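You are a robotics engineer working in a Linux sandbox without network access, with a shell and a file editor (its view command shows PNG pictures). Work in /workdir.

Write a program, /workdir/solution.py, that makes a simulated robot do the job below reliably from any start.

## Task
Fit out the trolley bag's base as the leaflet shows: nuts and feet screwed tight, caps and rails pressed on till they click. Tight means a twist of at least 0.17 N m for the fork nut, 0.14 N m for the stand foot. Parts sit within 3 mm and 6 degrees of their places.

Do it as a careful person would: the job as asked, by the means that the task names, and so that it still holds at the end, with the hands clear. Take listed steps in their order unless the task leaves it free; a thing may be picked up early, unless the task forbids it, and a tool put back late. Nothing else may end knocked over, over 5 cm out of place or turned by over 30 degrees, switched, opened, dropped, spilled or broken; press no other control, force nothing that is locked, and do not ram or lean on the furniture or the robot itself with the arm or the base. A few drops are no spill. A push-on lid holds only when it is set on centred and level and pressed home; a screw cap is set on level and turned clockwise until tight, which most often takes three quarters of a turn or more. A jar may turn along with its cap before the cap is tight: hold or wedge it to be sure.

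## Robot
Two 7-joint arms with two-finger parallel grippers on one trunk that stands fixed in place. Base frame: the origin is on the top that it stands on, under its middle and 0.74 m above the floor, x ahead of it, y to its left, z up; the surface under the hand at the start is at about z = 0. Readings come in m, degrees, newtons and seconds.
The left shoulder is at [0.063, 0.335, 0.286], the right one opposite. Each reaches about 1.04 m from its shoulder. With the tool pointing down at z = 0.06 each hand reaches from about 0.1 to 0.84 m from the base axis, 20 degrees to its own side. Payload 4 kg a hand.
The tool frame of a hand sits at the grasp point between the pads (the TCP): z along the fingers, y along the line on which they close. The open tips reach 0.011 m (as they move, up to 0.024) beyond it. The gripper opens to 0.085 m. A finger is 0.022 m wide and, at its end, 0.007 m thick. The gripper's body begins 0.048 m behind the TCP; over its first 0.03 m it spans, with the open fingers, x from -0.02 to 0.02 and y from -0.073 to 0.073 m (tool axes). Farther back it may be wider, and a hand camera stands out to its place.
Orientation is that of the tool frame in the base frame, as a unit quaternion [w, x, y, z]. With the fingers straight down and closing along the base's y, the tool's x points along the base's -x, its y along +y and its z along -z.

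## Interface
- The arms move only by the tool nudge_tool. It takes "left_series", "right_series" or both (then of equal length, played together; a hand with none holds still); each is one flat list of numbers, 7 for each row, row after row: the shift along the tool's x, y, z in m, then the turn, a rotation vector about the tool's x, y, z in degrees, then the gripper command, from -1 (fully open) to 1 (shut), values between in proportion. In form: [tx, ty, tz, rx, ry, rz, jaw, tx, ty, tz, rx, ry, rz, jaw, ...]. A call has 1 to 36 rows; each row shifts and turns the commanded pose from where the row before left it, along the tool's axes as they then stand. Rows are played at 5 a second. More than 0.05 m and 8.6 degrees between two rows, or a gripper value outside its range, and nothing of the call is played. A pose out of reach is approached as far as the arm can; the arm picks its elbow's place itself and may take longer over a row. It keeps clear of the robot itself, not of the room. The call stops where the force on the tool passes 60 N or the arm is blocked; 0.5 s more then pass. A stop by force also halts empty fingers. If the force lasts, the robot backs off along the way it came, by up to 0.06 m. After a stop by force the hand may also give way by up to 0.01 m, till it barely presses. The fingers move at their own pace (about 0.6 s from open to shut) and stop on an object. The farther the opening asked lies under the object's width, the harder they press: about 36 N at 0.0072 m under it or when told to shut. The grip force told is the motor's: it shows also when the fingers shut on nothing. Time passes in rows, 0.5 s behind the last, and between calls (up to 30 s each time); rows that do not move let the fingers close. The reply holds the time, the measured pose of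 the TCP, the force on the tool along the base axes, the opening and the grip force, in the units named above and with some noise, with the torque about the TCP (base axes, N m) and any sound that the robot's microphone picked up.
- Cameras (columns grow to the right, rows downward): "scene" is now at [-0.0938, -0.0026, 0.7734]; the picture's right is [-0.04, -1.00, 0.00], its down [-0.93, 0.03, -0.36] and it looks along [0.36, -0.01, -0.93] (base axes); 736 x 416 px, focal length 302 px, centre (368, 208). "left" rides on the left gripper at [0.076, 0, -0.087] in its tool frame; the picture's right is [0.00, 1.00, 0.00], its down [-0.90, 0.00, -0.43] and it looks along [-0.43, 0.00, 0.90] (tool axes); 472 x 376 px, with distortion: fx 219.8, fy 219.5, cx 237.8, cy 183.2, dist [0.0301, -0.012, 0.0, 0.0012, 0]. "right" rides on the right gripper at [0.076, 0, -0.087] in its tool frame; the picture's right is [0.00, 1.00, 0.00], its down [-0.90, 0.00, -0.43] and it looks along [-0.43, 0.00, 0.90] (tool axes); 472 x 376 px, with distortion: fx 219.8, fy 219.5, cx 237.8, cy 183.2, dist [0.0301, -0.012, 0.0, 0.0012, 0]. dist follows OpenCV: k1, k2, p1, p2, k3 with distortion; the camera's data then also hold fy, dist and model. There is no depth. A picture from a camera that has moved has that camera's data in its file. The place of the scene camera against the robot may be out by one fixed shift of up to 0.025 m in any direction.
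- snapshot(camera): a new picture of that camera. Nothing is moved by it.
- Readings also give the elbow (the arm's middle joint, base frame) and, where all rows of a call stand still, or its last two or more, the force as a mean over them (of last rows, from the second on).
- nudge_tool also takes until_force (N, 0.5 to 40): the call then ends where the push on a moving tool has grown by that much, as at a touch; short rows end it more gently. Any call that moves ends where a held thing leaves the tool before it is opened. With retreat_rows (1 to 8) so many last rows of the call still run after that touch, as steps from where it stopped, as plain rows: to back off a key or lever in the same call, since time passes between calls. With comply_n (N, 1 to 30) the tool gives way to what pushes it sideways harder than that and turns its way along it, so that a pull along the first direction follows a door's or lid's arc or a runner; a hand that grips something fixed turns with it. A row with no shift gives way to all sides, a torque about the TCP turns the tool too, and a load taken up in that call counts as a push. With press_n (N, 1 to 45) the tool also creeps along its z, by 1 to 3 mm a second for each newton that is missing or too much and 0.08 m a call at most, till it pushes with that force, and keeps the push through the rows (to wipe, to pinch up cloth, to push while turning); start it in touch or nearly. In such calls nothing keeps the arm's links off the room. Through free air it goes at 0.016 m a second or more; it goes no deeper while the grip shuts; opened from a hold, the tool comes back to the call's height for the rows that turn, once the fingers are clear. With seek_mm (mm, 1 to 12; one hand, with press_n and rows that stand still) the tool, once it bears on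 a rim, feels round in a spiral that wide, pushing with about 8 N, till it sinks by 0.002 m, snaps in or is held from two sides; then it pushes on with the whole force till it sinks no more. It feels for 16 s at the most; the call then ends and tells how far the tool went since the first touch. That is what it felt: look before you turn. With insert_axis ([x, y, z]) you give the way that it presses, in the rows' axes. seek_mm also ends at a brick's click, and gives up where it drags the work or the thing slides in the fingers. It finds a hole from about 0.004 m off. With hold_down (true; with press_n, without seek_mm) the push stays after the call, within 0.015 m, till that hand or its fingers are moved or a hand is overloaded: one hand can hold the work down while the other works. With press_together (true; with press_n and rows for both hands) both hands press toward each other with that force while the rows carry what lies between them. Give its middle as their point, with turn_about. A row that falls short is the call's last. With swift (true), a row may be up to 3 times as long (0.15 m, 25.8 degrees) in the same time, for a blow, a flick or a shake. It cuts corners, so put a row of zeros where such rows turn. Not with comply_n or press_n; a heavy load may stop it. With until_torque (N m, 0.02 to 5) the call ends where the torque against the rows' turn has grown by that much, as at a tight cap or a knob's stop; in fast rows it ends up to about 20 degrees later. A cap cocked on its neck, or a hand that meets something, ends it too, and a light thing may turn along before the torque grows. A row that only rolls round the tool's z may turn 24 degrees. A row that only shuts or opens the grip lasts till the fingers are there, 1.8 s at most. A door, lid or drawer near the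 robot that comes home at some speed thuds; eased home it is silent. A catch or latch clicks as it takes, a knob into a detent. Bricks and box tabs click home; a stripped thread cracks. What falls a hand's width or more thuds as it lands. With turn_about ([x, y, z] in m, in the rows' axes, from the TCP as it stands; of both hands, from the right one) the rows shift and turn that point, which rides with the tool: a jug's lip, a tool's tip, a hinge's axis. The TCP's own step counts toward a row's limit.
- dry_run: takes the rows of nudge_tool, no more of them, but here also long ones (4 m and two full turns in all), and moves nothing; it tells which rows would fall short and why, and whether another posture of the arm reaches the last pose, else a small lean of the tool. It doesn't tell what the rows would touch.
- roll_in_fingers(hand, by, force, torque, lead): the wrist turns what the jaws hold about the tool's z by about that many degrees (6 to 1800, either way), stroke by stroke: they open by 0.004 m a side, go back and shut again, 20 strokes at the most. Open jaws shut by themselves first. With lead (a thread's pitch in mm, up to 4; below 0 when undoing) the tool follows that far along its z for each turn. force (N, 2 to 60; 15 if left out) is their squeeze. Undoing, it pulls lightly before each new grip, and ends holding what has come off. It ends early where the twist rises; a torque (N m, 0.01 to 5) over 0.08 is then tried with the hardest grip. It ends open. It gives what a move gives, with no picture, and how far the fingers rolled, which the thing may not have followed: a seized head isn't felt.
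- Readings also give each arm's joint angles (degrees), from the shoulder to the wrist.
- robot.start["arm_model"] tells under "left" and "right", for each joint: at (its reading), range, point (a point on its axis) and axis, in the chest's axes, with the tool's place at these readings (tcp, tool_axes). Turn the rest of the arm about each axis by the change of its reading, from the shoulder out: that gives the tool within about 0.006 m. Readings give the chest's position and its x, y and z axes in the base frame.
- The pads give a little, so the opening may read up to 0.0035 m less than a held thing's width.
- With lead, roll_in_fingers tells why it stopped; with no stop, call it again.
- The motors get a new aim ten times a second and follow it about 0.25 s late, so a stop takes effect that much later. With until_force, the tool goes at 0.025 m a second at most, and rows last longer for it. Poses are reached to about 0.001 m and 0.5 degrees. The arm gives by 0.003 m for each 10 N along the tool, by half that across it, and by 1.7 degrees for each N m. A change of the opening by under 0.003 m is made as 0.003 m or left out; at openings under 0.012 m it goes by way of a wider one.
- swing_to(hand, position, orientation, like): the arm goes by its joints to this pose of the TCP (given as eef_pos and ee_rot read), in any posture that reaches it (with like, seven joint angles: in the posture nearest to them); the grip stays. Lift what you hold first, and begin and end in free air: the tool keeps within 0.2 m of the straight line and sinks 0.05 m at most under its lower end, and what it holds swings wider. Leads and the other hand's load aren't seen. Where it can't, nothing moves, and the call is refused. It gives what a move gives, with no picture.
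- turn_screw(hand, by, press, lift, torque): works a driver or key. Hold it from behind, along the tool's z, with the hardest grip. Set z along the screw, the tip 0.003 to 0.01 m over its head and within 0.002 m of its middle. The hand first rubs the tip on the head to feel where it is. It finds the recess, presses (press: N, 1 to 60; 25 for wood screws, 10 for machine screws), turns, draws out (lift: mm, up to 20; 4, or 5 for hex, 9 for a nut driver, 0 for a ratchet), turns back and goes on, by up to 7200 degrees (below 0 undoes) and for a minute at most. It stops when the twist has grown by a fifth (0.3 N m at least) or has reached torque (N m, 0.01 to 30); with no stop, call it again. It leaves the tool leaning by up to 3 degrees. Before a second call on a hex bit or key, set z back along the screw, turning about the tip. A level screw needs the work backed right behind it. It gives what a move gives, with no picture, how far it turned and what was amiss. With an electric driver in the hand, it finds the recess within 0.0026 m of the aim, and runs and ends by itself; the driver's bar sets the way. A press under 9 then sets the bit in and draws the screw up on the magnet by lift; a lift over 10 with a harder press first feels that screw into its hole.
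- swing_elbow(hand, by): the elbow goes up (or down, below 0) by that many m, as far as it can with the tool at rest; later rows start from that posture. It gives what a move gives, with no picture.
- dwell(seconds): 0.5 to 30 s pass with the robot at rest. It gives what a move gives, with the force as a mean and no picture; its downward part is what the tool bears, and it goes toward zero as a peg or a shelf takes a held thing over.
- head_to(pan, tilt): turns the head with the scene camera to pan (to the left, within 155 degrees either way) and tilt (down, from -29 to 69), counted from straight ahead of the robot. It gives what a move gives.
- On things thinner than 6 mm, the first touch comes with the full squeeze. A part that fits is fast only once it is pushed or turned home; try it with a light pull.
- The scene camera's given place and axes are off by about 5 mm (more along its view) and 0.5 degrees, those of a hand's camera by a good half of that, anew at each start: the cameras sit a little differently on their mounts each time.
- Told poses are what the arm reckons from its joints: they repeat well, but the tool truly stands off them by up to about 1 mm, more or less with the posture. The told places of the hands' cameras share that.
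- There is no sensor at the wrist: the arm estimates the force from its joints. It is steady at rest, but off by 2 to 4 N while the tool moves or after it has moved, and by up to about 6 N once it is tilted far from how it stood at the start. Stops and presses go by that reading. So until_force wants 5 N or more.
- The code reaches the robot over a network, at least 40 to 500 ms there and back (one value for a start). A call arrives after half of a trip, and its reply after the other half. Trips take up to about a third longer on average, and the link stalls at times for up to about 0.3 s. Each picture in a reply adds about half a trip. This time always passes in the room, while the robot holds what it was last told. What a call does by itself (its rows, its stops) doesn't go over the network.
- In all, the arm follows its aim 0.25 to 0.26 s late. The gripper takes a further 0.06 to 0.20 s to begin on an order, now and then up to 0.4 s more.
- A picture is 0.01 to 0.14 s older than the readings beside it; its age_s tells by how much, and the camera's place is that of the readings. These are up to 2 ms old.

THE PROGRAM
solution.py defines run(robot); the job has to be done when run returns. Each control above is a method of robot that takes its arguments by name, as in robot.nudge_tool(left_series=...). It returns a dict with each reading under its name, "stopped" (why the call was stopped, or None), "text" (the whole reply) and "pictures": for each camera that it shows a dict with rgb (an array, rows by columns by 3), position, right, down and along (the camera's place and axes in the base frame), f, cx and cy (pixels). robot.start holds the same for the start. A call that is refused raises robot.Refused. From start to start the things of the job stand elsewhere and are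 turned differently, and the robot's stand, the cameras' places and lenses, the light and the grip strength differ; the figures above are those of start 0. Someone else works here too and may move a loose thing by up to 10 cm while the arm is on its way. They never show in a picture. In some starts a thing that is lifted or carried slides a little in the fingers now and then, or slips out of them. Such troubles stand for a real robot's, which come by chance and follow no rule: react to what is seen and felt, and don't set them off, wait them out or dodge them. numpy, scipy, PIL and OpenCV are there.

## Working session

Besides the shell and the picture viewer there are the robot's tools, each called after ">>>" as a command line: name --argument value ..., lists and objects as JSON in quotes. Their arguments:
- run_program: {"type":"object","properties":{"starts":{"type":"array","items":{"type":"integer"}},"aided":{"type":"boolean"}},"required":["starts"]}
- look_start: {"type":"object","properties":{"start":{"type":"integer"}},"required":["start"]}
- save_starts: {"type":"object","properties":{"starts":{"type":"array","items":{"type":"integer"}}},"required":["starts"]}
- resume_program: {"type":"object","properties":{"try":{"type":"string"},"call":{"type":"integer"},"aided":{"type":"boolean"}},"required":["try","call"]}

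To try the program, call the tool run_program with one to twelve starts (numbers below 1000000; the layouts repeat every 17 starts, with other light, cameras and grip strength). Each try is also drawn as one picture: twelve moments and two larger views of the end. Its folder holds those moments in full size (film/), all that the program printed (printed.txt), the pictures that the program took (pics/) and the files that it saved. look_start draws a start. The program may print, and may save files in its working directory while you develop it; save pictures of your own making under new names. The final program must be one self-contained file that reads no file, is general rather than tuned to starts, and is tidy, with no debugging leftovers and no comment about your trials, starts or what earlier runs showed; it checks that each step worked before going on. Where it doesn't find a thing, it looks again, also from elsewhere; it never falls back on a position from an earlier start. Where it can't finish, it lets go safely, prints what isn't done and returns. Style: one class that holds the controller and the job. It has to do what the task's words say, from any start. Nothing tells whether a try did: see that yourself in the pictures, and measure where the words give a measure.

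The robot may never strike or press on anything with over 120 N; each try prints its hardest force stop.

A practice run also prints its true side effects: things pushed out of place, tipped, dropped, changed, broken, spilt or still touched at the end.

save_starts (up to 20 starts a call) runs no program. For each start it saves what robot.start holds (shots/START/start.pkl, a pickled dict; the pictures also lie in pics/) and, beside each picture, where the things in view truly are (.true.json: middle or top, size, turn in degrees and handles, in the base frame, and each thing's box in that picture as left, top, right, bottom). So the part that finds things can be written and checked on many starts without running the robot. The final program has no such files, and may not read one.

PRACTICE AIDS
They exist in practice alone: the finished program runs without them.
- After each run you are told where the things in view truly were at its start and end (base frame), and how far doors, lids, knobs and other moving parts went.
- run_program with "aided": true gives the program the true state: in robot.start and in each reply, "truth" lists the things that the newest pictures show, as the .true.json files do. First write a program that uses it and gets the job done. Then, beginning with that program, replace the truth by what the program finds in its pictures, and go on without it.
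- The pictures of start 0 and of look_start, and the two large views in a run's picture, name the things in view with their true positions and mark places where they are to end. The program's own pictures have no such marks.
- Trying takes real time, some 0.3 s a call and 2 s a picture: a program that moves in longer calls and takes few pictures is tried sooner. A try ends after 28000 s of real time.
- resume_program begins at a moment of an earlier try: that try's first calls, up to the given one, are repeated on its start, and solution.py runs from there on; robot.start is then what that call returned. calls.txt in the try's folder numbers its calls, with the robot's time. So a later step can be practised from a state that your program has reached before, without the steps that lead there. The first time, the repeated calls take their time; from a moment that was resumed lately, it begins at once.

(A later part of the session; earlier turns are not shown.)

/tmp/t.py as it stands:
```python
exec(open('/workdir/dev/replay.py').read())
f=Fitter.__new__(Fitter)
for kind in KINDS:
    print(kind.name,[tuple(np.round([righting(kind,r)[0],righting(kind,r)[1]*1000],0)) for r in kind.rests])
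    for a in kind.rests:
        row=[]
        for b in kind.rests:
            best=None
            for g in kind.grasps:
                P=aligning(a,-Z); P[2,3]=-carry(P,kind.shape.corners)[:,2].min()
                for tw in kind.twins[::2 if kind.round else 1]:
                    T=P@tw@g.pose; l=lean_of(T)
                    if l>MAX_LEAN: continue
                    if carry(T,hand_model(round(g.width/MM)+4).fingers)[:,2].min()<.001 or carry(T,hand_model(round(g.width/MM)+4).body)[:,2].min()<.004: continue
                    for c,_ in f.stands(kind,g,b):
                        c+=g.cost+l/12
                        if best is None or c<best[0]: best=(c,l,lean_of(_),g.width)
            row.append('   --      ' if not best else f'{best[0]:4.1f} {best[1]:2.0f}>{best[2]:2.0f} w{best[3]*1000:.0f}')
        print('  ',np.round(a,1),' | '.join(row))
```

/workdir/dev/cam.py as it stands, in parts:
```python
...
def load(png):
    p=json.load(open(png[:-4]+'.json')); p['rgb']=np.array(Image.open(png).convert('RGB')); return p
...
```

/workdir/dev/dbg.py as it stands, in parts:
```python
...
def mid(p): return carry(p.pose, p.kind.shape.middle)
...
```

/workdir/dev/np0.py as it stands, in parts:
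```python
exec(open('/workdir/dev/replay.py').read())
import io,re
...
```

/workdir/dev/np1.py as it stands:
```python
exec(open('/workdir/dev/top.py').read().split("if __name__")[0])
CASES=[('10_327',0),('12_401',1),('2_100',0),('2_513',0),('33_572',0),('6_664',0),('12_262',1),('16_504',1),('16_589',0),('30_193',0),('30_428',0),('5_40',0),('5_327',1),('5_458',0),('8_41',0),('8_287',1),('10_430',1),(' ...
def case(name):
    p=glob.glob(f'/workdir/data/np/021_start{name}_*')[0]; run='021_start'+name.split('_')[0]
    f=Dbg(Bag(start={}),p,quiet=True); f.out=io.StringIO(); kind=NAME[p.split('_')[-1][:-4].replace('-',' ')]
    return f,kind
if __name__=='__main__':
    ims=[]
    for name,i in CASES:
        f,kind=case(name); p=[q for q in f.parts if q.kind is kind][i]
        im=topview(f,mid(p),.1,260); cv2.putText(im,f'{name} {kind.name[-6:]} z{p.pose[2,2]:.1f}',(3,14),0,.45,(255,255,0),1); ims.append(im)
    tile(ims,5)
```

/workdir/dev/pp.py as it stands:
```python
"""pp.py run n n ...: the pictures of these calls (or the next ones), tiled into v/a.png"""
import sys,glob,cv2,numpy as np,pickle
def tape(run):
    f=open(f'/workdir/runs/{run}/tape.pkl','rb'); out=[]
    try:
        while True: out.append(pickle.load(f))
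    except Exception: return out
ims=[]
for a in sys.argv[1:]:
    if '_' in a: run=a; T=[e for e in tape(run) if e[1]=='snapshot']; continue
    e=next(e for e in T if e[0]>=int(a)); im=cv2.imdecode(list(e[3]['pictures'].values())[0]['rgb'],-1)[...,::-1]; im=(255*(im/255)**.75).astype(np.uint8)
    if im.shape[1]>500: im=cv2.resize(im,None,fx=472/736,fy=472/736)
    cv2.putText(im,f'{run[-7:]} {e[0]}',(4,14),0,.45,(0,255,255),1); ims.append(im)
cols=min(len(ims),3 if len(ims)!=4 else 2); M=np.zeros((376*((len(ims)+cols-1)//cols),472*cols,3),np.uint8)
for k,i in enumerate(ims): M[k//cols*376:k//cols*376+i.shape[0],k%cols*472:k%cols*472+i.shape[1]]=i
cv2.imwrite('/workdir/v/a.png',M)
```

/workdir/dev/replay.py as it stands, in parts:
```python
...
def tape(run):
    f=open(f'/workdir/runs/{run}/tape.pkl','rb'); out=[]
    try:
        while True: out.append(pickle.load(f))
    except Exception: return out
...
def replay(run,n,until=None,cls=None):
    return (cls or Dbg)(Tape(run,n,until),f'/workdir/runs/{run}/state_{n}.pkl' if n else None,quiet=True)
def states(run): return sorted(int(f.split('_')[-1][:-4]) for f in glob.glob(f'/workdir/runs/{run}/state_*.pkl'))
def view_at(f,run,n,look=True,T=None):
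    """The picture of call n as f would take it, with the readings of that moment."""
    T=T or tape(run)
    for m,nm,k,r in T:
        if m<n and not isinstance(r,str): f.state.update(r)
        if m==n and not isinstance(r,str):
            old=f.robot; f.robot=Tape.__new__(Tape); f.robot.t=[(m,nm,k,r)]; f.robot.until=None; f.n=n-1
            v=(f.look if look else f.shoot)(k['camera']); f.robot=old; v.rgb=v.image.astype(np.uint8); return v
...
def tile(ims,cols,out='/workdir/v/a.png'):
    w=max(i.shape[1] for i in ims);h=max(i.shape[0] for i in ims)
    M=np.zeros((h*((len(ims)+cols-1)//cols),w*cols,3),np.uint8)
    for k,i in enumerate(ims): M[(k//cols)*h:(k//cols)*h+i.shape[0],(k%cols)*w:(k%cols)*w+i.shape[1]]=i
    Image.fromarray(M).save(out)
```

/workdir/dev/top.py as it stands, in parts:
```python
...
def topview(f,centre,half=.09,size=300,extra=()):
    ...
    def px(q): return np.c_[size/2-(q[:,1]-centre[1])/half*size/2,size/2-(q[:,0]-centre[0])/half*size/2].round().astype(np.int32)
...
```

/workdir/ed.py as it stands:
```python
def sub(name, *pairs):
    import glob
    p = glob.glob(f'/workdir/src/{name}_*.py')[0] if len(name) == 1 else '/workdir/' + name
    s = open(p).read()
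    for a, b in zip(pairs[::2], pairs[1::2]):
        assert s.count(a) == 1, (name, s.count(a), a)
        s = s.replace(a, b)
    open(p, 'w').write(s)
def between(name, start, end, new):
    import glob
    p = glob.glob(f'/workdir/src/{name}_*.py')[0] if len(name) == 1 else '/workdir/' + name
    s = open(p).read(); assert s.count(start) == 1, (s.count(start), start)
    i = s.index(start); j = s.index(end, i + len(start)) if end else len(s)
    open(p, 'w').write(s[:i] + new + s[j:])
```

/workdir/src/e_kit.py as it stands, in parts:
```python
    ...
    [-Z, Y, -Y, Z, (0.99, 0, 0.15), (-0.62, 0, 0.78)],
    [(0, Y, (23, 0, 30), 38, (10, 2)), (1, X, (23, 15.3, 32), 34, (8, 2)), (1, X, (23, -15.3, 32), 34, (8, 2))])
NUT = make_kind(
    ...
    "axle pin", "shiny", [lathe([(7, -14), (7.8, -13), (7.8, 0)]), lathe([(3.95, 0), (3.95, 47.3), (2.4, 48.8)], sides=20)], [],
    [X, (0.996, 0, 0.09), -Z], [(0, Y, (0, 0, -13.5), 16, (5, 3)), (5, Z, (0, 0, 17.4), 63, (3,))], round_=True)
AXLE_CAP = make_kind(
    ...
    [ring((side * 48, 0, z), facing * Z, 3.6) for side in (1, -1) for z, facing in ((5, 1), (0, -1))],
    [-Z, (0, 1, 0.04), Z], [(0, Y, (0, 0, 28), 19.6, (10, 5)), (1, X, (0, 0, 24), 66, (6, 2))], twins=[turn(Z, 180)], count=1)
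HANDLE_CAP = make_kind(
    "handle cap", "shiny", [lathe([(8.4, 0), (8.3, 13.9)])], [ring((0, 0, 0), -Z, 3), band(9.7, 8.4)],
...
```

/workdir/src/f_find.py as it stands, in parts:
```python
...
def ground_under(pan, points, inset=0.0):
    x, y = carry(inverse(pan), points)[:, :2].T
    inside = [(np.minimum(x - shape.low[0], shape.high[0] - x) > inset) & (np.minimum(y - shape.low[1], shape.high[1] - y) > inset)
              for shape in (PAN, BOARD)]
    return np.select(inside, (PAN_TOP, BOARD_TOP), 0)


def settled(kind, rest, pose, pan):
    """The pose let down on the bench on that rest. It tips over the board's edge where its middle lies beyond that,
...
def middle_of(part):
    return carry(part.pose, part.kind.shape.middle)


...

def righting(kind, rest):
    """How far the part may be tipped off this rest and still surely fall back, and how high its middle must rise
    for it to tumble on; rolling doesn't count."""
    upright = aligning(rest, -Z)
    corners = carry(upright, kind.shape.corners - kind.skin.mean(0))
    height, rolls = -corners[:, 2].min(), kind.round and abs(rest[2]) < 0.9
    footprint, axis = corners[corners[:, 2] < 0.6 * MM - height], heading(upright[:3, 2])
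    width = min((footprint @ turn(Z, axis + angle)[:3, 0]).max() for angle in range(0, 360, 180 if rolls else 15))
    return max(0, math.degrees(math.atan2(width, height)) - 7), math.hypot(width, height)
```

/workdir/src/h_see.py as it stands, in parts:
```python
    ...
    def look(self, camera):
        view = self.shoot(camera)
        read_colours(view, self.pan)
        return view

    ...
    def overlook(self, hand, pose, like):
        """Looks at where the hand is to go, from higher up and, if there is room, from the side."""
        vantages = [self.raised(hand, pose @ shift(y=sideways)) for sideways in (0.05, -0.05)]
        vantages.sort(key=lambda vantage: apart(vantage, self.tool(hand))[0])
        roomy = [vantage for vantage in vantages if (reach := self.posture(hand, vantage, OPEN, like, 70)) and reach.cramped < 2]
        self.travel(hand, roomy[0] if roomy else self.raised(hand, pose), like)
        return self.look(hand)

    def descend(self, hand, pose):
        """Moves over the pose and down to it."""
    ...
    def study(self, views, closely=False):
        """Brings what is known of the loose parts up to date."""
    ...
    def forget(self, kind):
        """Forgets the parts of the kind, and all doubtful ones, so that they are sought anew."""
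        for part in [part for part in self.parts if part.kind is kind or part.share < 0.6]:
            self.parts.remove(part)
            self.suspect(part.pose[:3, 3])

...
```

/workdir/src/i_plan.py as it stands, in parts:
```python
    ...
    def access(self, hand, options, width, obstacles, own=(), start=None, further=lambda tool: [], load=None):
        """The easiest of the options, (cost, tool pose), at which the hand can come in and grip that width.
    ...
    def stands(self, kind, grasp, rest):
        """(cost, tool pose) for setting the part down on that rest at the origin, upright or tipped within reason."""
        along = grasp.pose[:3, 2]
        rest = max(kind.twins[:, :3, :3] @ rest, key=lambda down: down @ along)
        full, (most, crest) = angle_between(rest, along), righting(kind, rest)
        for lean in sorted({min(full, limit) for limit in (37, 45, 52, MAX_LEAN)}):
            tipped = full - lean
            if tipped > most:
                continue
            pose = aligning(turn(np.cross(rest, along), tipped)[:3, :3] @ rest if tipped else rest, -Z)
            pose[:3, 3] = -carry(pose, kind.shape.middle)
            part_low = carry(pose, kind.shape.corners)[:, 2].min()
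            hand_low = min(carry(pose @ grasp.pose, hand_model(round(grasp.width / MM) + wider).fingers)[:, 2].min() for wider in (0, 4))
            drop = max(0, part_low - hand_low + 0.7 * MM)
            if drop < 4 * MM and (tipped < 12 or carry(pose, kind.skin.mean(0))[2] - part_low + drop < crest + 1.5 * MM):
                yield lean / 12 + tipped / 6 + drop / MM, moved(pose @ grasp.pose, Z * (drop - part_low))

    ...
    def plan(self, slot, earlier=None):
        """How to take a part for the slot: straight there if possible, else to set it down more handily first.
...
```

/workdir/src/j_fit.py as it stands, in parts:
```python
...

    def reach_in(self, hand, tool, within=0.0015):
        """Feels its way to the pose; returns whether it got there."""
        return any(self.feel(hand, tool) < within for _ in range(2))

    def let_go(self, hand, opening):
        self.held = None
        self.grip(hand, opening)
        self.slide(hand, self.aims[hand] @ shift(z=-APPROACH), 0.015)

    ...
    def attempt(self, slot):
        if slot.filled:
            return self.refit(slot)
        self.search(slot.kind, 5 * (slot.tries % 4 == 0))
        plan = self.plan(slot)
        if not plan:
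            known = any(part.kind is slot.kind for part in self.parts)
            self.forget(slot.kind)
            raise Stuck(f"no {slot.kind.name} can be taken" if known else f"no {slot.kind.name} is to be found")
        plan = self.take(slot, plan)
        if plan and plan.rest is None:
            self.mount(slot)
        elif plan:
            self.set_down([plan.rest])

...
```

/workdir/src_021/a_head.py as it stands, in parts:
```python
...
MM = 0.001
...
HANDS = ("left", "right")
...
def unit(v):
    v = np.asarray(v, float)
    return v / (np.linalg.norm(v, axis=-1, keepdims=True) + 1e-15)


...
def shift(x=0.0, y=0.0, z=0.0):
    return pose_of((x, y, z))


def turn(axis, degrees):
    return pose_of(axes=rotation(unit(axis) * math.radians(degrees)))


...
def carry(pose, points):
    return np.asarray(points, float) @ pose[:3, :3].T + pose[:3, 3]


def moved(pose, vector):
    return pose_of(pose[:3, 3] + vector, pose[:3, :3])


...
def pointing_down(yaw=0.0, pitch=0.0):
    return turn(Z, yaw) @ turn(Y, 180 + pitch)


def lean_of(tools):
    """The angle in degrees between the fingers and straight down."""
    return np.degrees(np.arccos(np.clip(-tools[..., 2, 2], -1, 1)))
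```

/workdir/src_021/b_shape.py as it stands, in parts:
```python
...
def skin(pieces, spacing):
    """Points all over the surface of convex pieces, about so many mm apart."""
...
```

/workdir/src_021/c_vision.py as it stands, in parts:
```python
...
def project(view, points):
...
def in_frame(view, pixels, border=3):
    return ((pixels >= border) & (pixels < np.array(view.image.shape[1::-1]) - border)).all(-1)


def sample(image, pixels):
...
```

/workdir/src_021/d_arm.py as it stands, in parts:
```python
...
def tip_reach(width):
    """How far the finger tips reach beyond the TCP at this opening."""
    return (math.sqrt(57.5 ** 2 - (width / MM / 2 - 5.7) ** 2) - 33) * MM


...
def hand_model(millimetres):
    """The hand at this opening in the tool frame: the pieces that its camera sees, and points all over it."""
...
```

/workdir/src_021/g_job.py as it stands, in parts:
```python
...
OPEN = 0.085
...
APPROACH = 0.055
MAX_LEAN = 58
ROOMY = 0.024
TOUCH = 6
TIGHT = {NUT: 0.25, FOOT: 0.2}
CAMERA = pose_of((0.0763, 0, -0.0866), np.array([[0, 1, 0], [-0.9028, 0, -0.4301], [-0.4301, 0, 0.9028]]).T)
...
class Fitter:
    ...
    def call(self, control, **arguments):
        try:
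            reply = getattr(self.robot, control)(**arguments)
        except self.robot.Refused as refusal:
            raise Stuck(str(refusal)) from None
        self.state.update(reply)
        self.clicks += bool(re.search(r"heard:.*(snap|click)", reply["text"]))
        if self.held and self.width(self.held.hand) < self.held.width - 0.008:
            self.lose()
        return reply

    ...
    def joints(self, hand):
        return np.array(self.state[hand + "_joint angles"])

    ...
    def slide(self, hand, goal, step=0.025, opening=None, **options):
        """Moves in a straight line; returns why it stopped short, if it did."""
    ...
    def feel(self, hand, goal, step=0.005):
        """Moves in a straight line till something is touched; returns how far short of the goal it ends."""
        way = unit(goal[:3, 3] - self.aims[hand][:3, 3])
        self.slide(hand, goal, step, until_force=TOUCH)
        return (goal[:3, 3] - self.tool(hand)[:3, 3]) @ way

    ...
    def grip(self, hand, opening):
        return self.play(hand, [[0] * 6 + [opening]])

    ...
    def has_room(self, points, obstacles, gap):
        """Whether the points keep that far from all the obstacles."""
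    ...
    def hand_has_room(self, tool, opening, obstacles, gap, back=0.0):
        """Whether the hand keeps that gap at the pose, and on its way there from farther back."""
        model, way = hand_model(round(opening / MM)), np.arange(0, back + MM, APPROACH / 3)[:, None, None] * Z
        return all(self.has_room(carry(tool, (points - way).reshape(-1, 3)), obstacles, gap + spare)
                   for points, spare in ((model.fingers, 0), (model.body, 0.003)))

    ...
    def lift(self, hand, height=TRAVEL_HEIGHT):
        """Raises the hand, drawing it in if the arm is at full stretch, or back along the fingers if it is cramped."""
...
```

```bash
cd /workdir; python3 - <<'E'
from ed import *
between('f','def righting(kind, rest):',None,'''def righting(kind, rest, away):
    """How far the part may be tipped off this rest, onto its edge in that direction, and still surely fall back;
    and how high its middle must rise for it to tumble off the rest in any way but by rolling."""
    corners = kind.shape.corners - kind.skin.mean(0)
    height, rolls = (corners @ rest).max(), kind.round and abs(rest[2]) < 0.9
    footprint, away = corners[corners @ rest > height - 0.6 * MM], unit(np.cross(np.cross(rest, away), rest))
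    widths = [(footprint @ turn(rest, angle)[:3, :3] @ away).max() for angle in range(0, 360, 180 if rolls else 15)]
    return max(0, math.degrees(math.atan2(widths[0], height)) - 7), math.hypot(min(widths), height)
''')
sub('i','righting(kind, rest)','righting(kind, rest, along)')
sub('e','[(0, Y, (0, 0, -13.5), 16, (5, 3)), (5, Z','[(0, Y, (0, 0, -13.5), 16, (5, 3)), (4, Y, (0, 0, 16), 8, (3,)), (5, Z')
sub('g','self.held.width - 0.008:','max(0.002, self.held.width - 0.008):','ROOMY = 0.024\n','ROOMY = 0.024\nSHOVE = 0.04\n')
s=open('/workdir/src/i_plan.py').read().rstrip('\n')
open('/workdir/src/i_plan.py','w').write(s+'''

    def plan_shove(self, part):
        """The easiest way to push a part that no grasp gets at along the bench, to where it has more room; or None."""
        points, obstacles, options = carry(part.pose, part.kind.skin), self.obstacles(part), []
        middle, leans = points.mean(0), [np.eye(4)] + [turn(axis, angle) for axis in (X, Y) for angle in (-30, 30)]
        for yaw in range(0, 360, 30):
            way, across = turn(Z, yaw)[:3, :2].T
            if not all(self.has_room(points + way * SHOVE * share + Z * 0.003, obstacles, MM) for share in (0.3, 0.65, 1)):
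                continue
            crowded = sum(not self.has_room(points + way * SHOVE + Z * gap, obstacles, gap - MM) for gap in (0.006, 0.012, 0.02))
            outward = way @ unit(middle - carry(self.pan, 0.05 * X)) * (ground_under(self.pan, [middle])[0] == 0)
            rear = ((points - middle) @ way)[np.abs((points - middle) @ across) < 0.015].min()
            for spin, lean, height in itertools.product(range(0, 360, 90), leans, (0.003, 0.011)):
                tool = pointing_down(yaw + spin) @ lean @ shift(z=-tip_reach(0.008))
                fingers = carry(tool, hand_model(12).fingers)
                front = (fingers[fingers[:, 2] < np.ptp(points[:, 2])] @ way).max()
                tool = moved(tool, middle * (1, 1, 0) + way * (rear - front - 0.004)
                             + Z * (points[:, 2].min() + height - fingers[:, 2].min()))
                if all(self.hand_has_room(moved(tool, way * SHOVE * share), 0.012, obstacles, MM) for share in (0.4, 0.8, 1.2)):
                    options.append((4 * crowded + 3 * outward + lean_of(tool) / 10 + height / 0.003, tool, way))
        accesses = [self.access(hand, [option[:2] for option in options], 0, self.obstacles(), start=self.joints(hand))
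                    for hand in HANDS]
        best = min(filter(None, accesses), default=None, key=lambda access: access.cost)
        if best:
            best.part, best.way = part, next(way for _, tool, way in options if tool is best.tool)
        return best

''')
sub('j','''    def reach_in(self''','''    def shove(self, push):
        """Pushes a part along the bench with the nearly shut fingers."""
        hand, near, middle = push.hand, push.tool @ shift(z=-APPROACH), middle_of(push.part)
        self.failures.append(push.tool)
        self.lift(hand)
        self.grip(hand, push.opening)
        self.study([self.overlook(hand, near, push.joints)])
        if push.part not in self.parts or np.linalg.norm(middle_of(push.part) - middle) > 0.005:
            return
        self.descend(hand, near)
        if self.reach_in(hand, push.tool, 0.004):
            self.feel(hand, moved(self.aims[hand], push.way * (SHOVE + 0.008)))
            self.slide(hand, moved(self.aims[hand], -push.way * 0.005))
        self.let_go(hand, push.opening)
        self.forget(push.part.kind)
        self.lift(hand)
        self.grip(hand, OPEN)
        self.study([self.look(hand)])

    def reach_in(self''',
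'''            known = any(part.kind is slot.kind for part in self.parts)
''','''            known = [part for part in self.parts if part.kind is slot.kind]
            if slot.tries > 1 and (push := next(filter(None, map(self.plan_shove, known)), None)):
                return self.shove(push)
''')
E
sed -i 's/righting(kind,r)/righting(kind,r,X+Y+.1*Z)/g' /tmp/t.py; sed -i 's/for kind in KINDS:/for kind in (RAIL,NUT,PIN,HANDLE,FORK):/' /tmp/t.py;  OMP_NUM_THREADS=1 timeout 550 python3 /tmp/t.py | sed 's/np.float64//g' > /tmp/o1.txt &
cat > dev/np2.py <<'E'
exec(open('/workdir/dev/np1.py').read().split("if __name__")[0])
import time
ims=[]
for name,i in CASES:
    f,kind=case(name); p=[q for q in f.parts if q.kind is kind][i]; f.parts=[q for q in f.parts if q is p or q.kind is not kind]; f.failures=[]
    slot=next(s for s in f.slots if s.kind is kind); t=time.time()
    a=f.plan(slot); t1=time.time(); s=f.plan_shove(p); t2=time.time(); b=None; extra=[]
    if s: extra=[(hand_model(round(s.opening/MM)).shape,s.tool)]
    im=topview(f,mid(p),.1,260)
    if s:
        c=mid(p); px=lambda q:(int(130-(q[1]-c[1])*1300),int(130-(q[0]-c[0])*1300)); tip=carry(s.tool,Z*.024)
        cv2.arrowedLine(im,px(tip),px(tip+s.way*.048),(255,255,0),2); p.pose=moved(p.pose,s.way*SHOVE)
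        if p.rest is not None: p.pose=settled(kind,p.rest,p.pose,f.pan)
        b=f.plan(slot)
    print(name,kind.name,'plan',a and round(a.cost),'shove',s and (s.hand,round(s.cost),round(lean_of(s.tool)),s.opening),'after',b and round(b.cost),f'{t1-t:.0f}s {t2-t1:.0f}s',flush=True)
    cv2.putText(im,f'{name} {kind.name[-6:]}',(3,14),0,.45,(255,255,0),1); ims.append(im)
tile(ims,5)
E
OMP_NUM_THREADS=1 timeout 570 python3 dev/np2.py; wait; cat /tmp/o1.txt
```

```text
skid rail [((72.0), (12.0)), ((72.0), (15.0)), ((66.0), (13.0))]
   [-0. -0. -1.]  0.0  0> 0 w18 | 12.2  7>52 w18 |    --      
   [0. 1. 0.] 12.7  0>52 w17 |  2.0  0> 0 w17 | 12.8  7>58 w17
   [0. 0. 1.]    --       | 12.5  7>45 w18 |  0.0  0> 0 w18
fork nut [((33.0), (12.0)), ((8.0), (13.0)), ((54.0), (14.0)), ((13.0), (13.0))]
   [-0. -0. -1.]  0.0  0> 0 w25 |  8.1 37>52 w25 |    --       |  4.1  7>41 w25
   [1. 0. 0.]  8.1 52>38 w25 |  0.0  0> 0 w25 |  9.4 45>37 w25 |  3.4  8>34 w25
   [0. 0. 1.]    --       |  9.5 22>58 w25 |  0.6  0> 0 w25 |    --      
   [ 0.8  0.  -0.7]  4.1 34>15 w25 |  3.4  4>37 w25 | 14.0 56>45 w25 |  0.6  4> 4 w25
axle pin [((11.0), (8.0)), ((9.0), (7.0)), ((10.0), (25.0))]
   [1. 0. 0.]  0.0  0> 0 w16 |  0.4  0> 5 w16 |    --      
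   [1.  0.  0.1]  0.4  5> 0 w16 |  0.4  2> 2 w16 |    --      
   [-0. -0. -1.] 12.1 37>45 w8 | 13.0 37>45 w8 |  4.0  0> 0 w8
grab handle [((70.0), (16.0)), ((73.0), (19.0)), ((44.0), (24.0))]
   [-0. -0. -1.]  0.0  0> 0 w20 |  9.3 45>47 w66 |    --      
   [0. 1. 0.]  9.3 40>53 w66 |  1.4  2> 2 w66 |  8.9 50>38 w66
   [0. 0. 1.]    --       |  8.9 45>43 w66 |  1.0  0> 0 w66
wheel fork [((62.0), (24.0)), ((54.0), (26.0)), ((54.0), (26.0)), ((39.0), (33.0)), ((23.0), (37.0)), ((34.0), (34.0))]
   [-0. -0. -1.]  0.0  0> 0 w38 |  8.5 45>45 w34 |  8.5 45>45 w34 |    --       |  8.2 45>54 w38 |    --      
   [0. 1. 0.]  8.5 37>53 w34 |  1.0  0> 0 w34 |    --       |  8.5 37>53 w34 |    --       |  9.8 30>58 w34
   [-0. -1. -0.]  8.5 37>53 w34 |    --       |  1.0  0> 0 w34 |  8.5 38>52 w34 |    --       |  9.8 30>58 w34
   [0. 0. 1.]    --       |  8.5 53>37 w34 |  8.5 45>45 w34 |  0.0  0> 0 w38 |  6.8 30>51 w38 |  3.2  0>38 w38
   [1.  0.  0.1]  8.2 46>53 w38 |    --       |    --       |  6.8 29>52 w38 |  0.2  1> 1 w38 | 10.9 51>58 w38
   [-0.6  0.   0.8]    --       | 11.7 44>58 w34 | 11.7 44>58 w34 |  3.2  1>38 w38 |    --       |  0.2  1> 1 w38Traceback (most recent call last):
  File "/workdir/dev/np2.py", line 1, in <module>
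    exec(open('/workdir/dev/np1.py').read().split("if __name__")[0])
    ~~~~^^^^^^^^^^^^^^^^^^^^^^^^^^^^^^^^^^^^^^^^^^^^^^^^^^^^^^^^^^^^
  File "<string>", line 1
    exec(open('/workdir/dev/top.py').read().split("
                                                  ^
SyntaxError: unterminated string literal (detected at line 1)
```

```bash
cd /workdir; python3 - <<'E'
from ed import *
between('f','    corners = kind.shape.corners - kind.skin.mean(0)',None,'''    corners = kind.shape.corners - kind.skin.mean(0)
    height, rolls = (corners @ rest).max(), kind.round and abs(rest[2]) < 0.9
    footprint = corners[corners @ rest > height - 0.6 * MM]
    ways = [away, Z, -Z] if rolls else [away] + [side * axis for axis in (X, Y, Z) for side in (1, -1) if abs(axis @ rest) < 0.9]
    widths = (footprint @ unit(np.cross(np.cross(rest, ways), rest)).T).max(0)
    return max(0, math.degrees(math.atan2(widths[0], height)) - 7), math.hypot(widths[1:].min(), height)
''')
E
sed -i 's/^exec.*/__name__="x"; exec(open("\/workdir\/dev\/np1.py").read())/' dev/np2.py; sed -i '1s/.*/_n=__name__; __name__="x"; exec(open("\/workdir\/dev\/top.py").read()); __name__=_n/' dev/np1.py
sed -i 's/for kind in (RAIL,NUT,PIN,HANDLE,FORK):/for kind in (RAIL,NUT,HANDLE):/' /tmp/t.py;  OMP_NUM_THREADS=1 timeout 550 python3 /tmp/t.py | sed 's/np.float64//g' > /tmp/o1.txt &
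OMP_NUM_THREADS=1 timeout 570 python3 dev/np2.py; wait; cat /tmp/o1.txt
```

```text
10_327 grab handle plan None shove None after None 1s 0s
12_401 axle cap plan None shove ('right', 8, 0, 0.016) after None 2s 0s
2_100 skid rail plan None shove ('left', 16, 0, 0.012) after 19 1s 0s
2_513 stand foot plan 11 shove ('left', 4, 0, 0.012) after 11 1s 1s
33_572 grab handle plan None shove None after None 1s 0s
6_664 grab handle plan None shove ('left', 4, 0, 0.016) after 10 1s 1s
12_262 axle pin plan None shove ('right', 9, 0, 0.016) after None 2s 0s
16_504 axle pin plan None shove None after None 1s 0s
16_589 grab handle plan None shove None after None 1s 0s
30_193 axle pin plan 3 shove None after None 0s 0s
30_428 grab handle plan None shove ('right', 7, 30, 0.016) after None 1s 0s
5_40 skid rail plan 4 shove ('left', 18, 0, 0.016) after 4 0s 0s
5_327 wheel fork plan None shove None after None 1s 0s
5_458 grab handle plan None shove None after None 0s 0s
8_41 skid rail plan 3 shove ('left', 2, 0, 0.016) after 3 0s 1s
8_287 wheel fork plan None shove None after None 1s 0s
10_430 axle cap plan None shove None after None 1s 0s
20_470 handle cap plan None shove None after None 4s 0s
2_351 axle cap plan None shove None after None 1s 0s
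16_301 axle cap plan None shove None after None 1s 0s
skid rail [((72.0), (12.0)), ((72.0), (12.0)), ((66.0), (13.0))]
   [-0. -0. -1.]  0.0  0> 0 w18 |    --       |    --      
   [0. 1. 0.] 12.7  0>52 w17 |  2.0  0> 0 w17 |    --      
   [0. 0. 1.]    --       | 13.0  0>52 w18 |  0.0  0> 0 w18
fork nut [((33.0), (12.0)), ((8.0), (13.0)), ((54.0), (14.0)), ((13.0), (13.0))]
   [-0. -0. -1.]  0.0  0> 0 w25 |  8.1 37>52 w25 |    --       |  4.1  7>41 w25
   [1. 0. 0.]  8.1 52>38 w25 |  0.0  0> 0 w25 |  9.4 45>37 w25 |  3.4  8>34 w25
   [0. 0. 1.]    --       |  9.5 22>58 w25 |  0.6  0> 0 w25 |    --      
   [ 0.8  0.  -0.7]  4.1 34>15 w25 |  3.4  4>37 w25 | 14.0 56>45 w25 |  0.6  4> 4 w25
grab handle [((70.0), (16.0)), ((73.0), (16.0)), ((44.0), (24.0))]
   [-0. -0. -1.]  0.0  0> 0 w20 |  9.3 45>47 w66 |    --      
   [0. 1. 0.]  9.3 40>53 w66 |  1.4  2> 2 w66 |  8.9 50>38 w66
   [0. 0. 1.]    --       |  8.9 45>43 w66 |  1.0  0> 0 w66
```

```bash
cd /workdir; python3 - <<'E'
from ed import *
sub('e','''    [(0, Y, (23, 0, 30), 38, (10, 2)), (1, X, (23, 15.3, 32), 34, (8, 2)), (1, X, (23, -15.3, 32), 34, (8, 2))])''',
'''    [(0, Y, (23, 0, 30), 38, (10, 2)), (1, X, (23, 15.3, 32), 34, (8, 2)), (1, X, (23, -15.3, 32), 34, (8, 2)),
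     (5, Z, (23, 0, 23.5), 47, (2,)), (6, Y, (0, 0, 2.5), 38, (8,))])''',
'''[(0, Y, (0, 0, 28), 19.6, (10, 5)), (1, X, (0, 0, 24), 66, (6, 2))], twins=[turn(Z, 180)], count=1)''',
'''
    [(0, Y, (0, 0, 28), 19.6, (10, 5)), (1, X, (0, 0, 24), 66, (6, 2)), (5, Z, (0, 0, 17), 34, (3,)), (6, Z, (20, 0, 17), 34, (3,)),
     (6, Y, (0, 0, 2.5), 22, (4,))], twins=[turn(Z, 180)], count=1)''','(0, 1, 0.04), Z], \n','(0, 1, 0.04), Z],\n')
between('i','''            if not all(self.has_room(points + way * SHOVE * share''','''            outward =''','''            crowded = sum(not self.has_room(points + way * SHOVE * share + Z * lift * MM, obstacles, (lift - 2) * MM)
                          for share, lift in ((0.25, 3), (0.5, 3), (0.75, 3), (1, 3), (1, 8), (1, 14), (1, 20)))
''')
between('i','''                if all(self.hand_has_room(moved(tool, way * SHOVE''','''        accesses =''','''                blocked = sum(not self.hand_has_room(moved(tool, way * SHOVE * share), 0.012, obstacles, MM)
                              for share in (0.3, 0.6, 0.9, 1.2))
                options.append((4 * (crowded + blocked) + 3 * outward + lean_of(tool) / 10 + height / 0.003, tool, way))
''')
E
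OMP_NUM_THREADS=1 timeout 570 python3 dev/np2.py
```

```text
10_327 grab handle plan 8 shove None after None 1s 1s
12_401 axle cap plan None shove ('right', 8, 0, 0.016) after None 1s 1s
2_100 skid rail plan None shove ('left', 12, 0, 0.012) after 19 1s 1s
2_513 stand foot plan 11 shove ('left', 4, 0, 0.012) after 11 1s 1s
33_572 grab handle plan 11 shove ('left', 24, 0, 0.012) after 13 1s 2s
6_664 grab handle plan 9 shove ('left', 4, 0, 0.016) after 10 2s 2s
12_262 axle pin plan None shove ('right', 9, 0, 0.016) after None 2s 1s
16_504 axle pin plan None shove ('left', 25, 30, 0.012) after 4 1s 1s
16_589 grab handle plan 13 shove ('right', 25, 30, 0.016) after 19 2s 1s
30_193 axle pin plan 3 shove ('right', 32, 30, 0.016) after 5 0s 1s
30_428 grab handle plan 34 shove ('right', 7, 30, 0.016) after 26 1s 1s
5_40 skid rail plan 4 shove ('left', 6, 0, 0.016) after 4 0s 1s
5_327 wheel fork plan None shove ('right', 30, 30, 0.016) after 5 2s 1s
5_458 grab handle plan None shove ('right', 39, 0, 0.012) after 9 1s 1s
8_41 skid rail plan 3 shove ('left', 2, 0, 0.016) after 3 0s 2s
8_287 wheel fork plan 18 shove ('left', 20, 0, 0.008) after 12 2s 2s
10_430 axle cap plan None shove ('right', 17, 30, 0.016) after 3 1s 1s
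20_470 handle cap plan None shove ('right', 29, 30, 0.006) after 14 4s 1s
2_351 axle cap plan None shove ('right', 15, 30, 0.016) after 6 1s 1s
16_301 axle cap plan None shove ('left', 14, 0, 0.006) after 3 1s 1s
```

View /workdir/v/a.png

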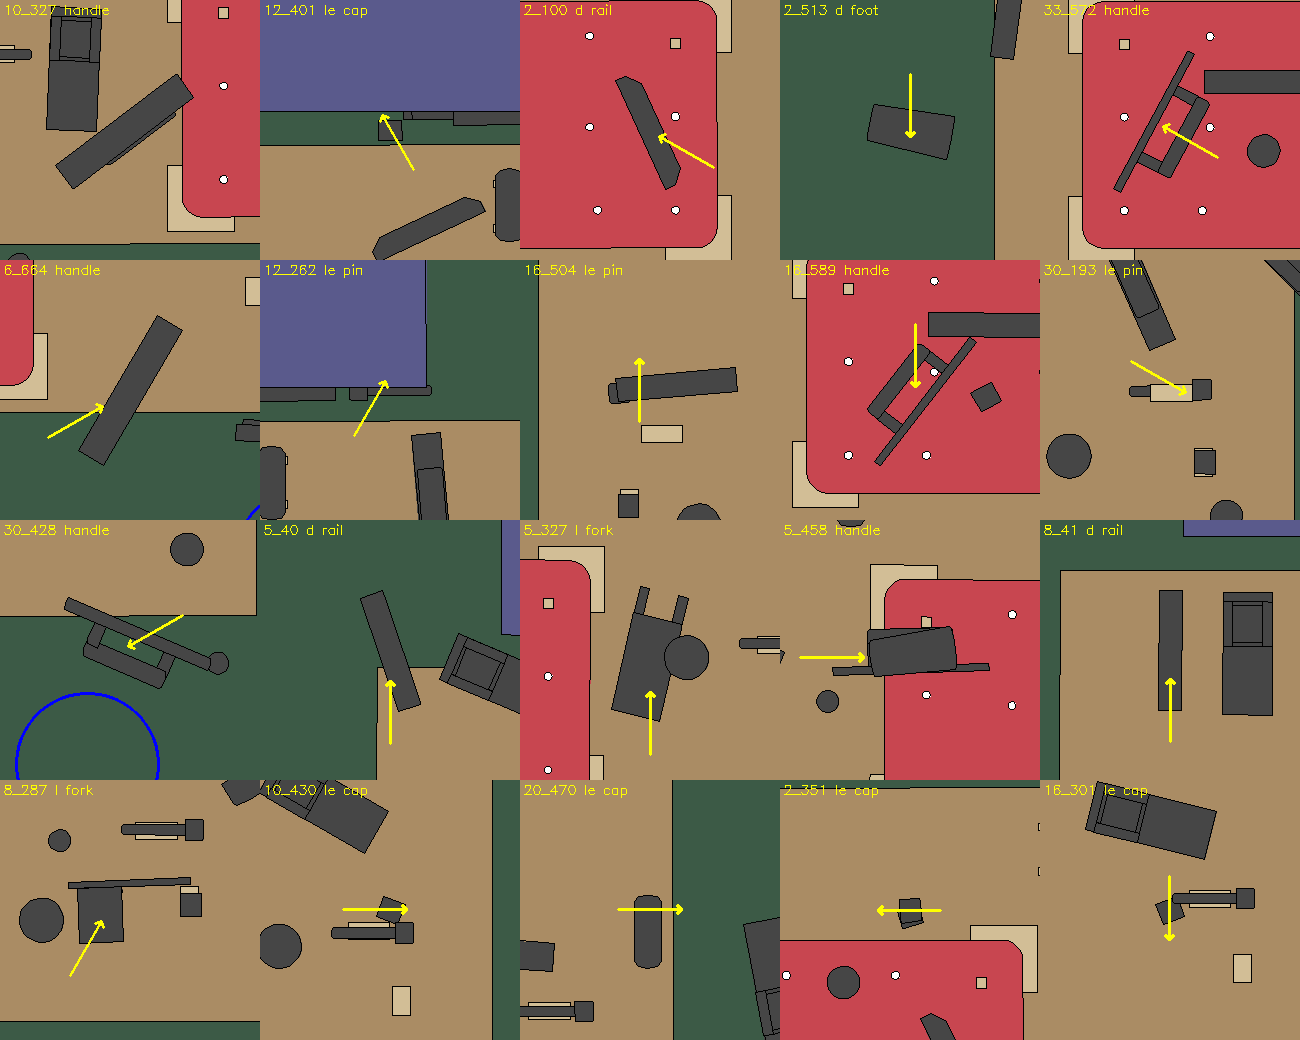

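```bash
cd /workdir; grep -n ' snapshot \|^=== \| [+-] ' runs/021_start12/log.txt | awk -F: '{print $2 $3}' | awk '/\[396\]|\[401\]/{p=1} p&&c++<45' | cut -c1-140; python3 dev/pp.py 021_start12 408 410 415 420
```

```text
=== [401] t900 cpu277 axle cap L try 1
402 t0 snapshot {'camera' 'scene'}
   [402]   - wheel[ 364 -325   31]z-0.00 s80 e0.45 g1.2
406 t0 snapshot {'camera' 'right'}
   [406]   - handle cap[219  72  44]z1.00 s109 e0.84 ginf
   [406]   + axle cap[464  -2   9]z0.00 s632 e0.71 g1.2 true-est [ 0.4 -1.7  5.1] yaw-105.0 tilt79
   [406]   + wheel fork[491 -59  23]z1.00 s569 e0.75 g1.2 true-est [-162.5 -283.5    5.5] yaw-69.0 tilt18
=== [406] t906 cpu288 axle cap L try 2
407 t0 snapshot {'camera' 'scene'}
   [407]   + axle cap[215 380  26]z0.00 s90 e0.64 g3.6 true-est [ 2.1 -0.2  0. ] yaw180.0 tilt90
409 t0 snapshot {'camera' 'right'}
   [409]   + axle pin[427 142  15]z-0.09 s405 e0.67 g1.2 true-est [-1.2 -1.4  1.2] yaw-149.0 tilt95
411 t0 snapshot {'camera' 'right'}
   [411]   - axle pin[271 359  27]z-0.00 s663 e0.66 g1.3
   [411]   - axle cap[215 380  26]z0.00 s90 e0.64 g3.6
   [411]   + axle cap[217 382  26]z-0.00 s557 e0.73 g1.2 true-est [-0.5 -2.   0. ] yaw180.0 tilt90
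   [411]   + axle pin[276 355  16]z-0.00 s215 e0.66 g1.3 true-est [-5.8  2.9 10.5] yaw-180.0 tilt90
413 t0 snapshot {'camera' 'right'}
   [413]   + axle cap[463  -2   9]z-0.00 s659 e0.73 g1.2 true-est [ 0.8 -2.4  5.2] yaw-105.0 tilt79
   [413]   + wheel fork[ 492 -158   23]z1.00 s71 e0.73 g1.3 true-est [-163.  -183.9    5.5] yaw-69.0 tilt18
   [413]   + axle pin[475  10   8]z0.00 s145 e0.98 g1.2 true-est [-49.3 131.4   8.3] yaw-149.0 tilt95
=== [413] t933 cpu303 axle cap L try 3
414 t0 snapshot {'camera' 'scene'}
   [414]   + axle cap[215 380  26]z0.00 s87 e0.63 g3.6 true-est [ 2.1 -0.2  0. ] yaw180.0 tilt90
416 t0 snapshot {'camera' 'right'}
418 t0 snapshot {'camera' 'right'}
   [418]   - axle pin[475  10   8]z0.00 s145 e0.98 g1.2
   [418]   + axle pin[475  42   8]z-0.00 s461 e0.76 g1.2 true-est [-49.3  99.1   8.3] yaw-149.0 tilt95
420 t0 snapshot {'camera' 'right'}
   [420]   - fork nut[ 347 -355   13]z0.00 s316 e0.78 g1.0
   [420]   + fork nut[ 224 -301   20]z0.72 s224 e0.56 g1.8 true-est [ 79.1 372.1  24.8] yaw7.0 tilt0
   [420]   + fork nut[ 193 -279   21]z0.66 s183 e0.66 g2.0 true-est [109.6 350.4  24.3] yaw7.0 tilt0
421 t0 snapshot {'camera' 'scene'}
   [421]   - axle cap[215 380  26]z0.00 s87 e0.63 g3.6
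   [421]   - fork nut[ 224 -301   20]z0.72 s224 e0.56 g1.8
   [421]   - fork nut[ 193 -279   21]z0.66 s183 e0.66 g2.0
   [421]   + axle cap[215 380  26]z0.00 s85 e0.62 g3.6 true-est [ 2.3 -0.1  0. ] yaw180.0 tilt90
426 t0 snapshot {'camera' 'right'}
   [426]   - axle cap[215 380  26]z0.00 s85 e0.62 g3.6
   [426]   + axle cap[217 381  26]z-0.00 s388 e0.72 g1.1 true-est [-0.3 -1.4  0. ] yaw180.0 tilt90
427 t0 snapshot {'camera' 'scene'}
432 t0 snapshot {'camera' 'right'}
434 t0 snapshot {'camera' 'right'}
436 t0 snapshot {'camera' 'right'}
   [436]   + axle pin[ 272 -220   27]z-0.00 s203 e0.36 g1.6 true-est [154.2 361.1 -10.8] yaw-149.0 tilt95
```

View /workdir/v/a.png

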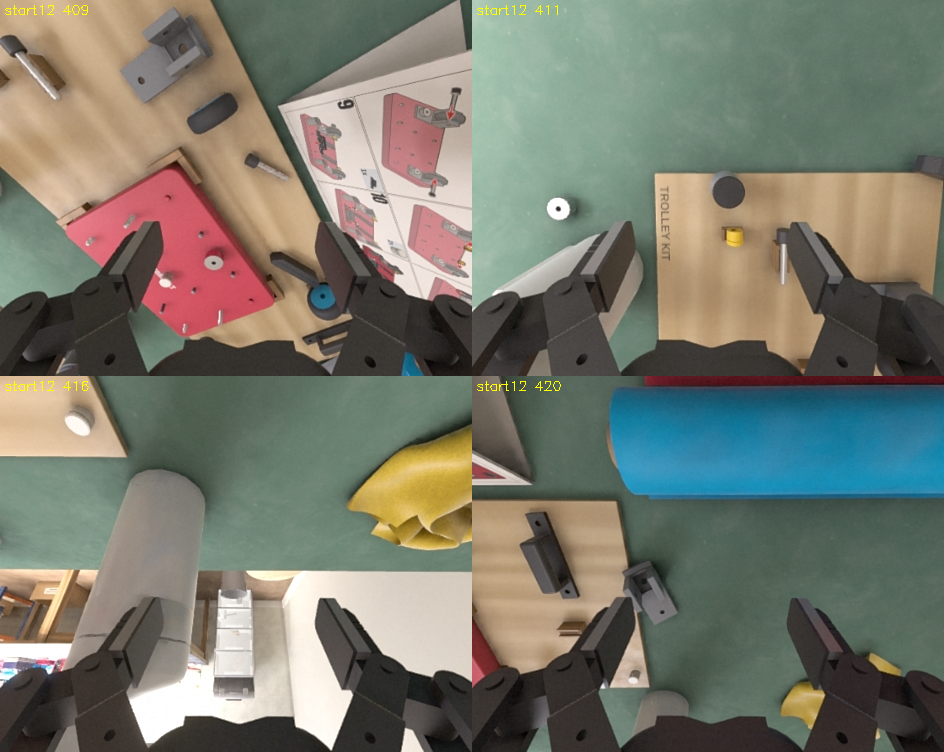

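```bash
cd /workdir; python3 - <<'E'
import json,glob,numpy as np
for s in range(17):
    fs=glob.glob(f'shots/{s}/**/*scene*.true.json',recursive=True)
    T=json.load(open(fs[0])); T=T if isinstance(T,list) else T.get('things',T)
    if s==0: print([t['name'] for t in T]); print(T[0])
E
grep -h -i leaflet runs/021_start12/*.txt | head -3 | cut -c1-300
cat > /tmp/t.py <<'E'
exec(open('/workdir/dev/replay.py').read())
import io
ims=[]
for st in (12,2,3,5,6,8,10,13,16,20,30,33):
    run=f'021_start{st}'; f=replay(run,states(run)[0]); f.out=io.StringIO(); T=tape(run); best=None
    for n,nm,k,r in T:
        if nm=='snapshot' and n<60 and k['camera']!='scene':
            v=view_at(f,run,n,look=False,T=T); P=carry(f.pan,np.array([(238,y,-37) for y in range(-280,281,20)])*MM); px=project(v,P); c=in_frame(v,px).sum()
            if best is None or c>best[0]: best=c,v
    v=best[1]; g=np.mgrid[190:290:1.,-330:330:1.,-37:-36].T[0].transpose(1,0,2)[::-1,::-1]*MM
    im=sample(v.image,project(v,carry(f.pan,g.reshape(-1,3))).reshape(*g.shape[:2],2)).astype(np.uint8).copy(); im[290-238-1,::6]=(255,0,0); im[290-212-1,::6]=(0,0,255); im[:52:3,[45,615]]=(255,0,0)
    cv2.putText(im,str(st),(3,14),0,.45,(255,255,0),1); ims.append(im)
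tile(ims,2)
E
python3 /tmp/t.py
```

```text
['grab handle', 'wheel fork', 'trolley wheel', 'axle pin', 'wheel fork', 'trolley wheel', 'axle pin', 'fork nut', 'axle cap', 'skid rail', 'stand foot', 'handle cap', 'axle cap', 'skid rail', 'stand foot', 'handle cap']
{'name': 'grab handle', 'centre': [0.442, -0.302, 0.026], 'size': [0.12, 0.022, 0.034], 'yaw': 163.0, 'tilt': 0, 'foot_top_z': [0.009, 0.043], 'box': [449, 111, 463, 146]}
```

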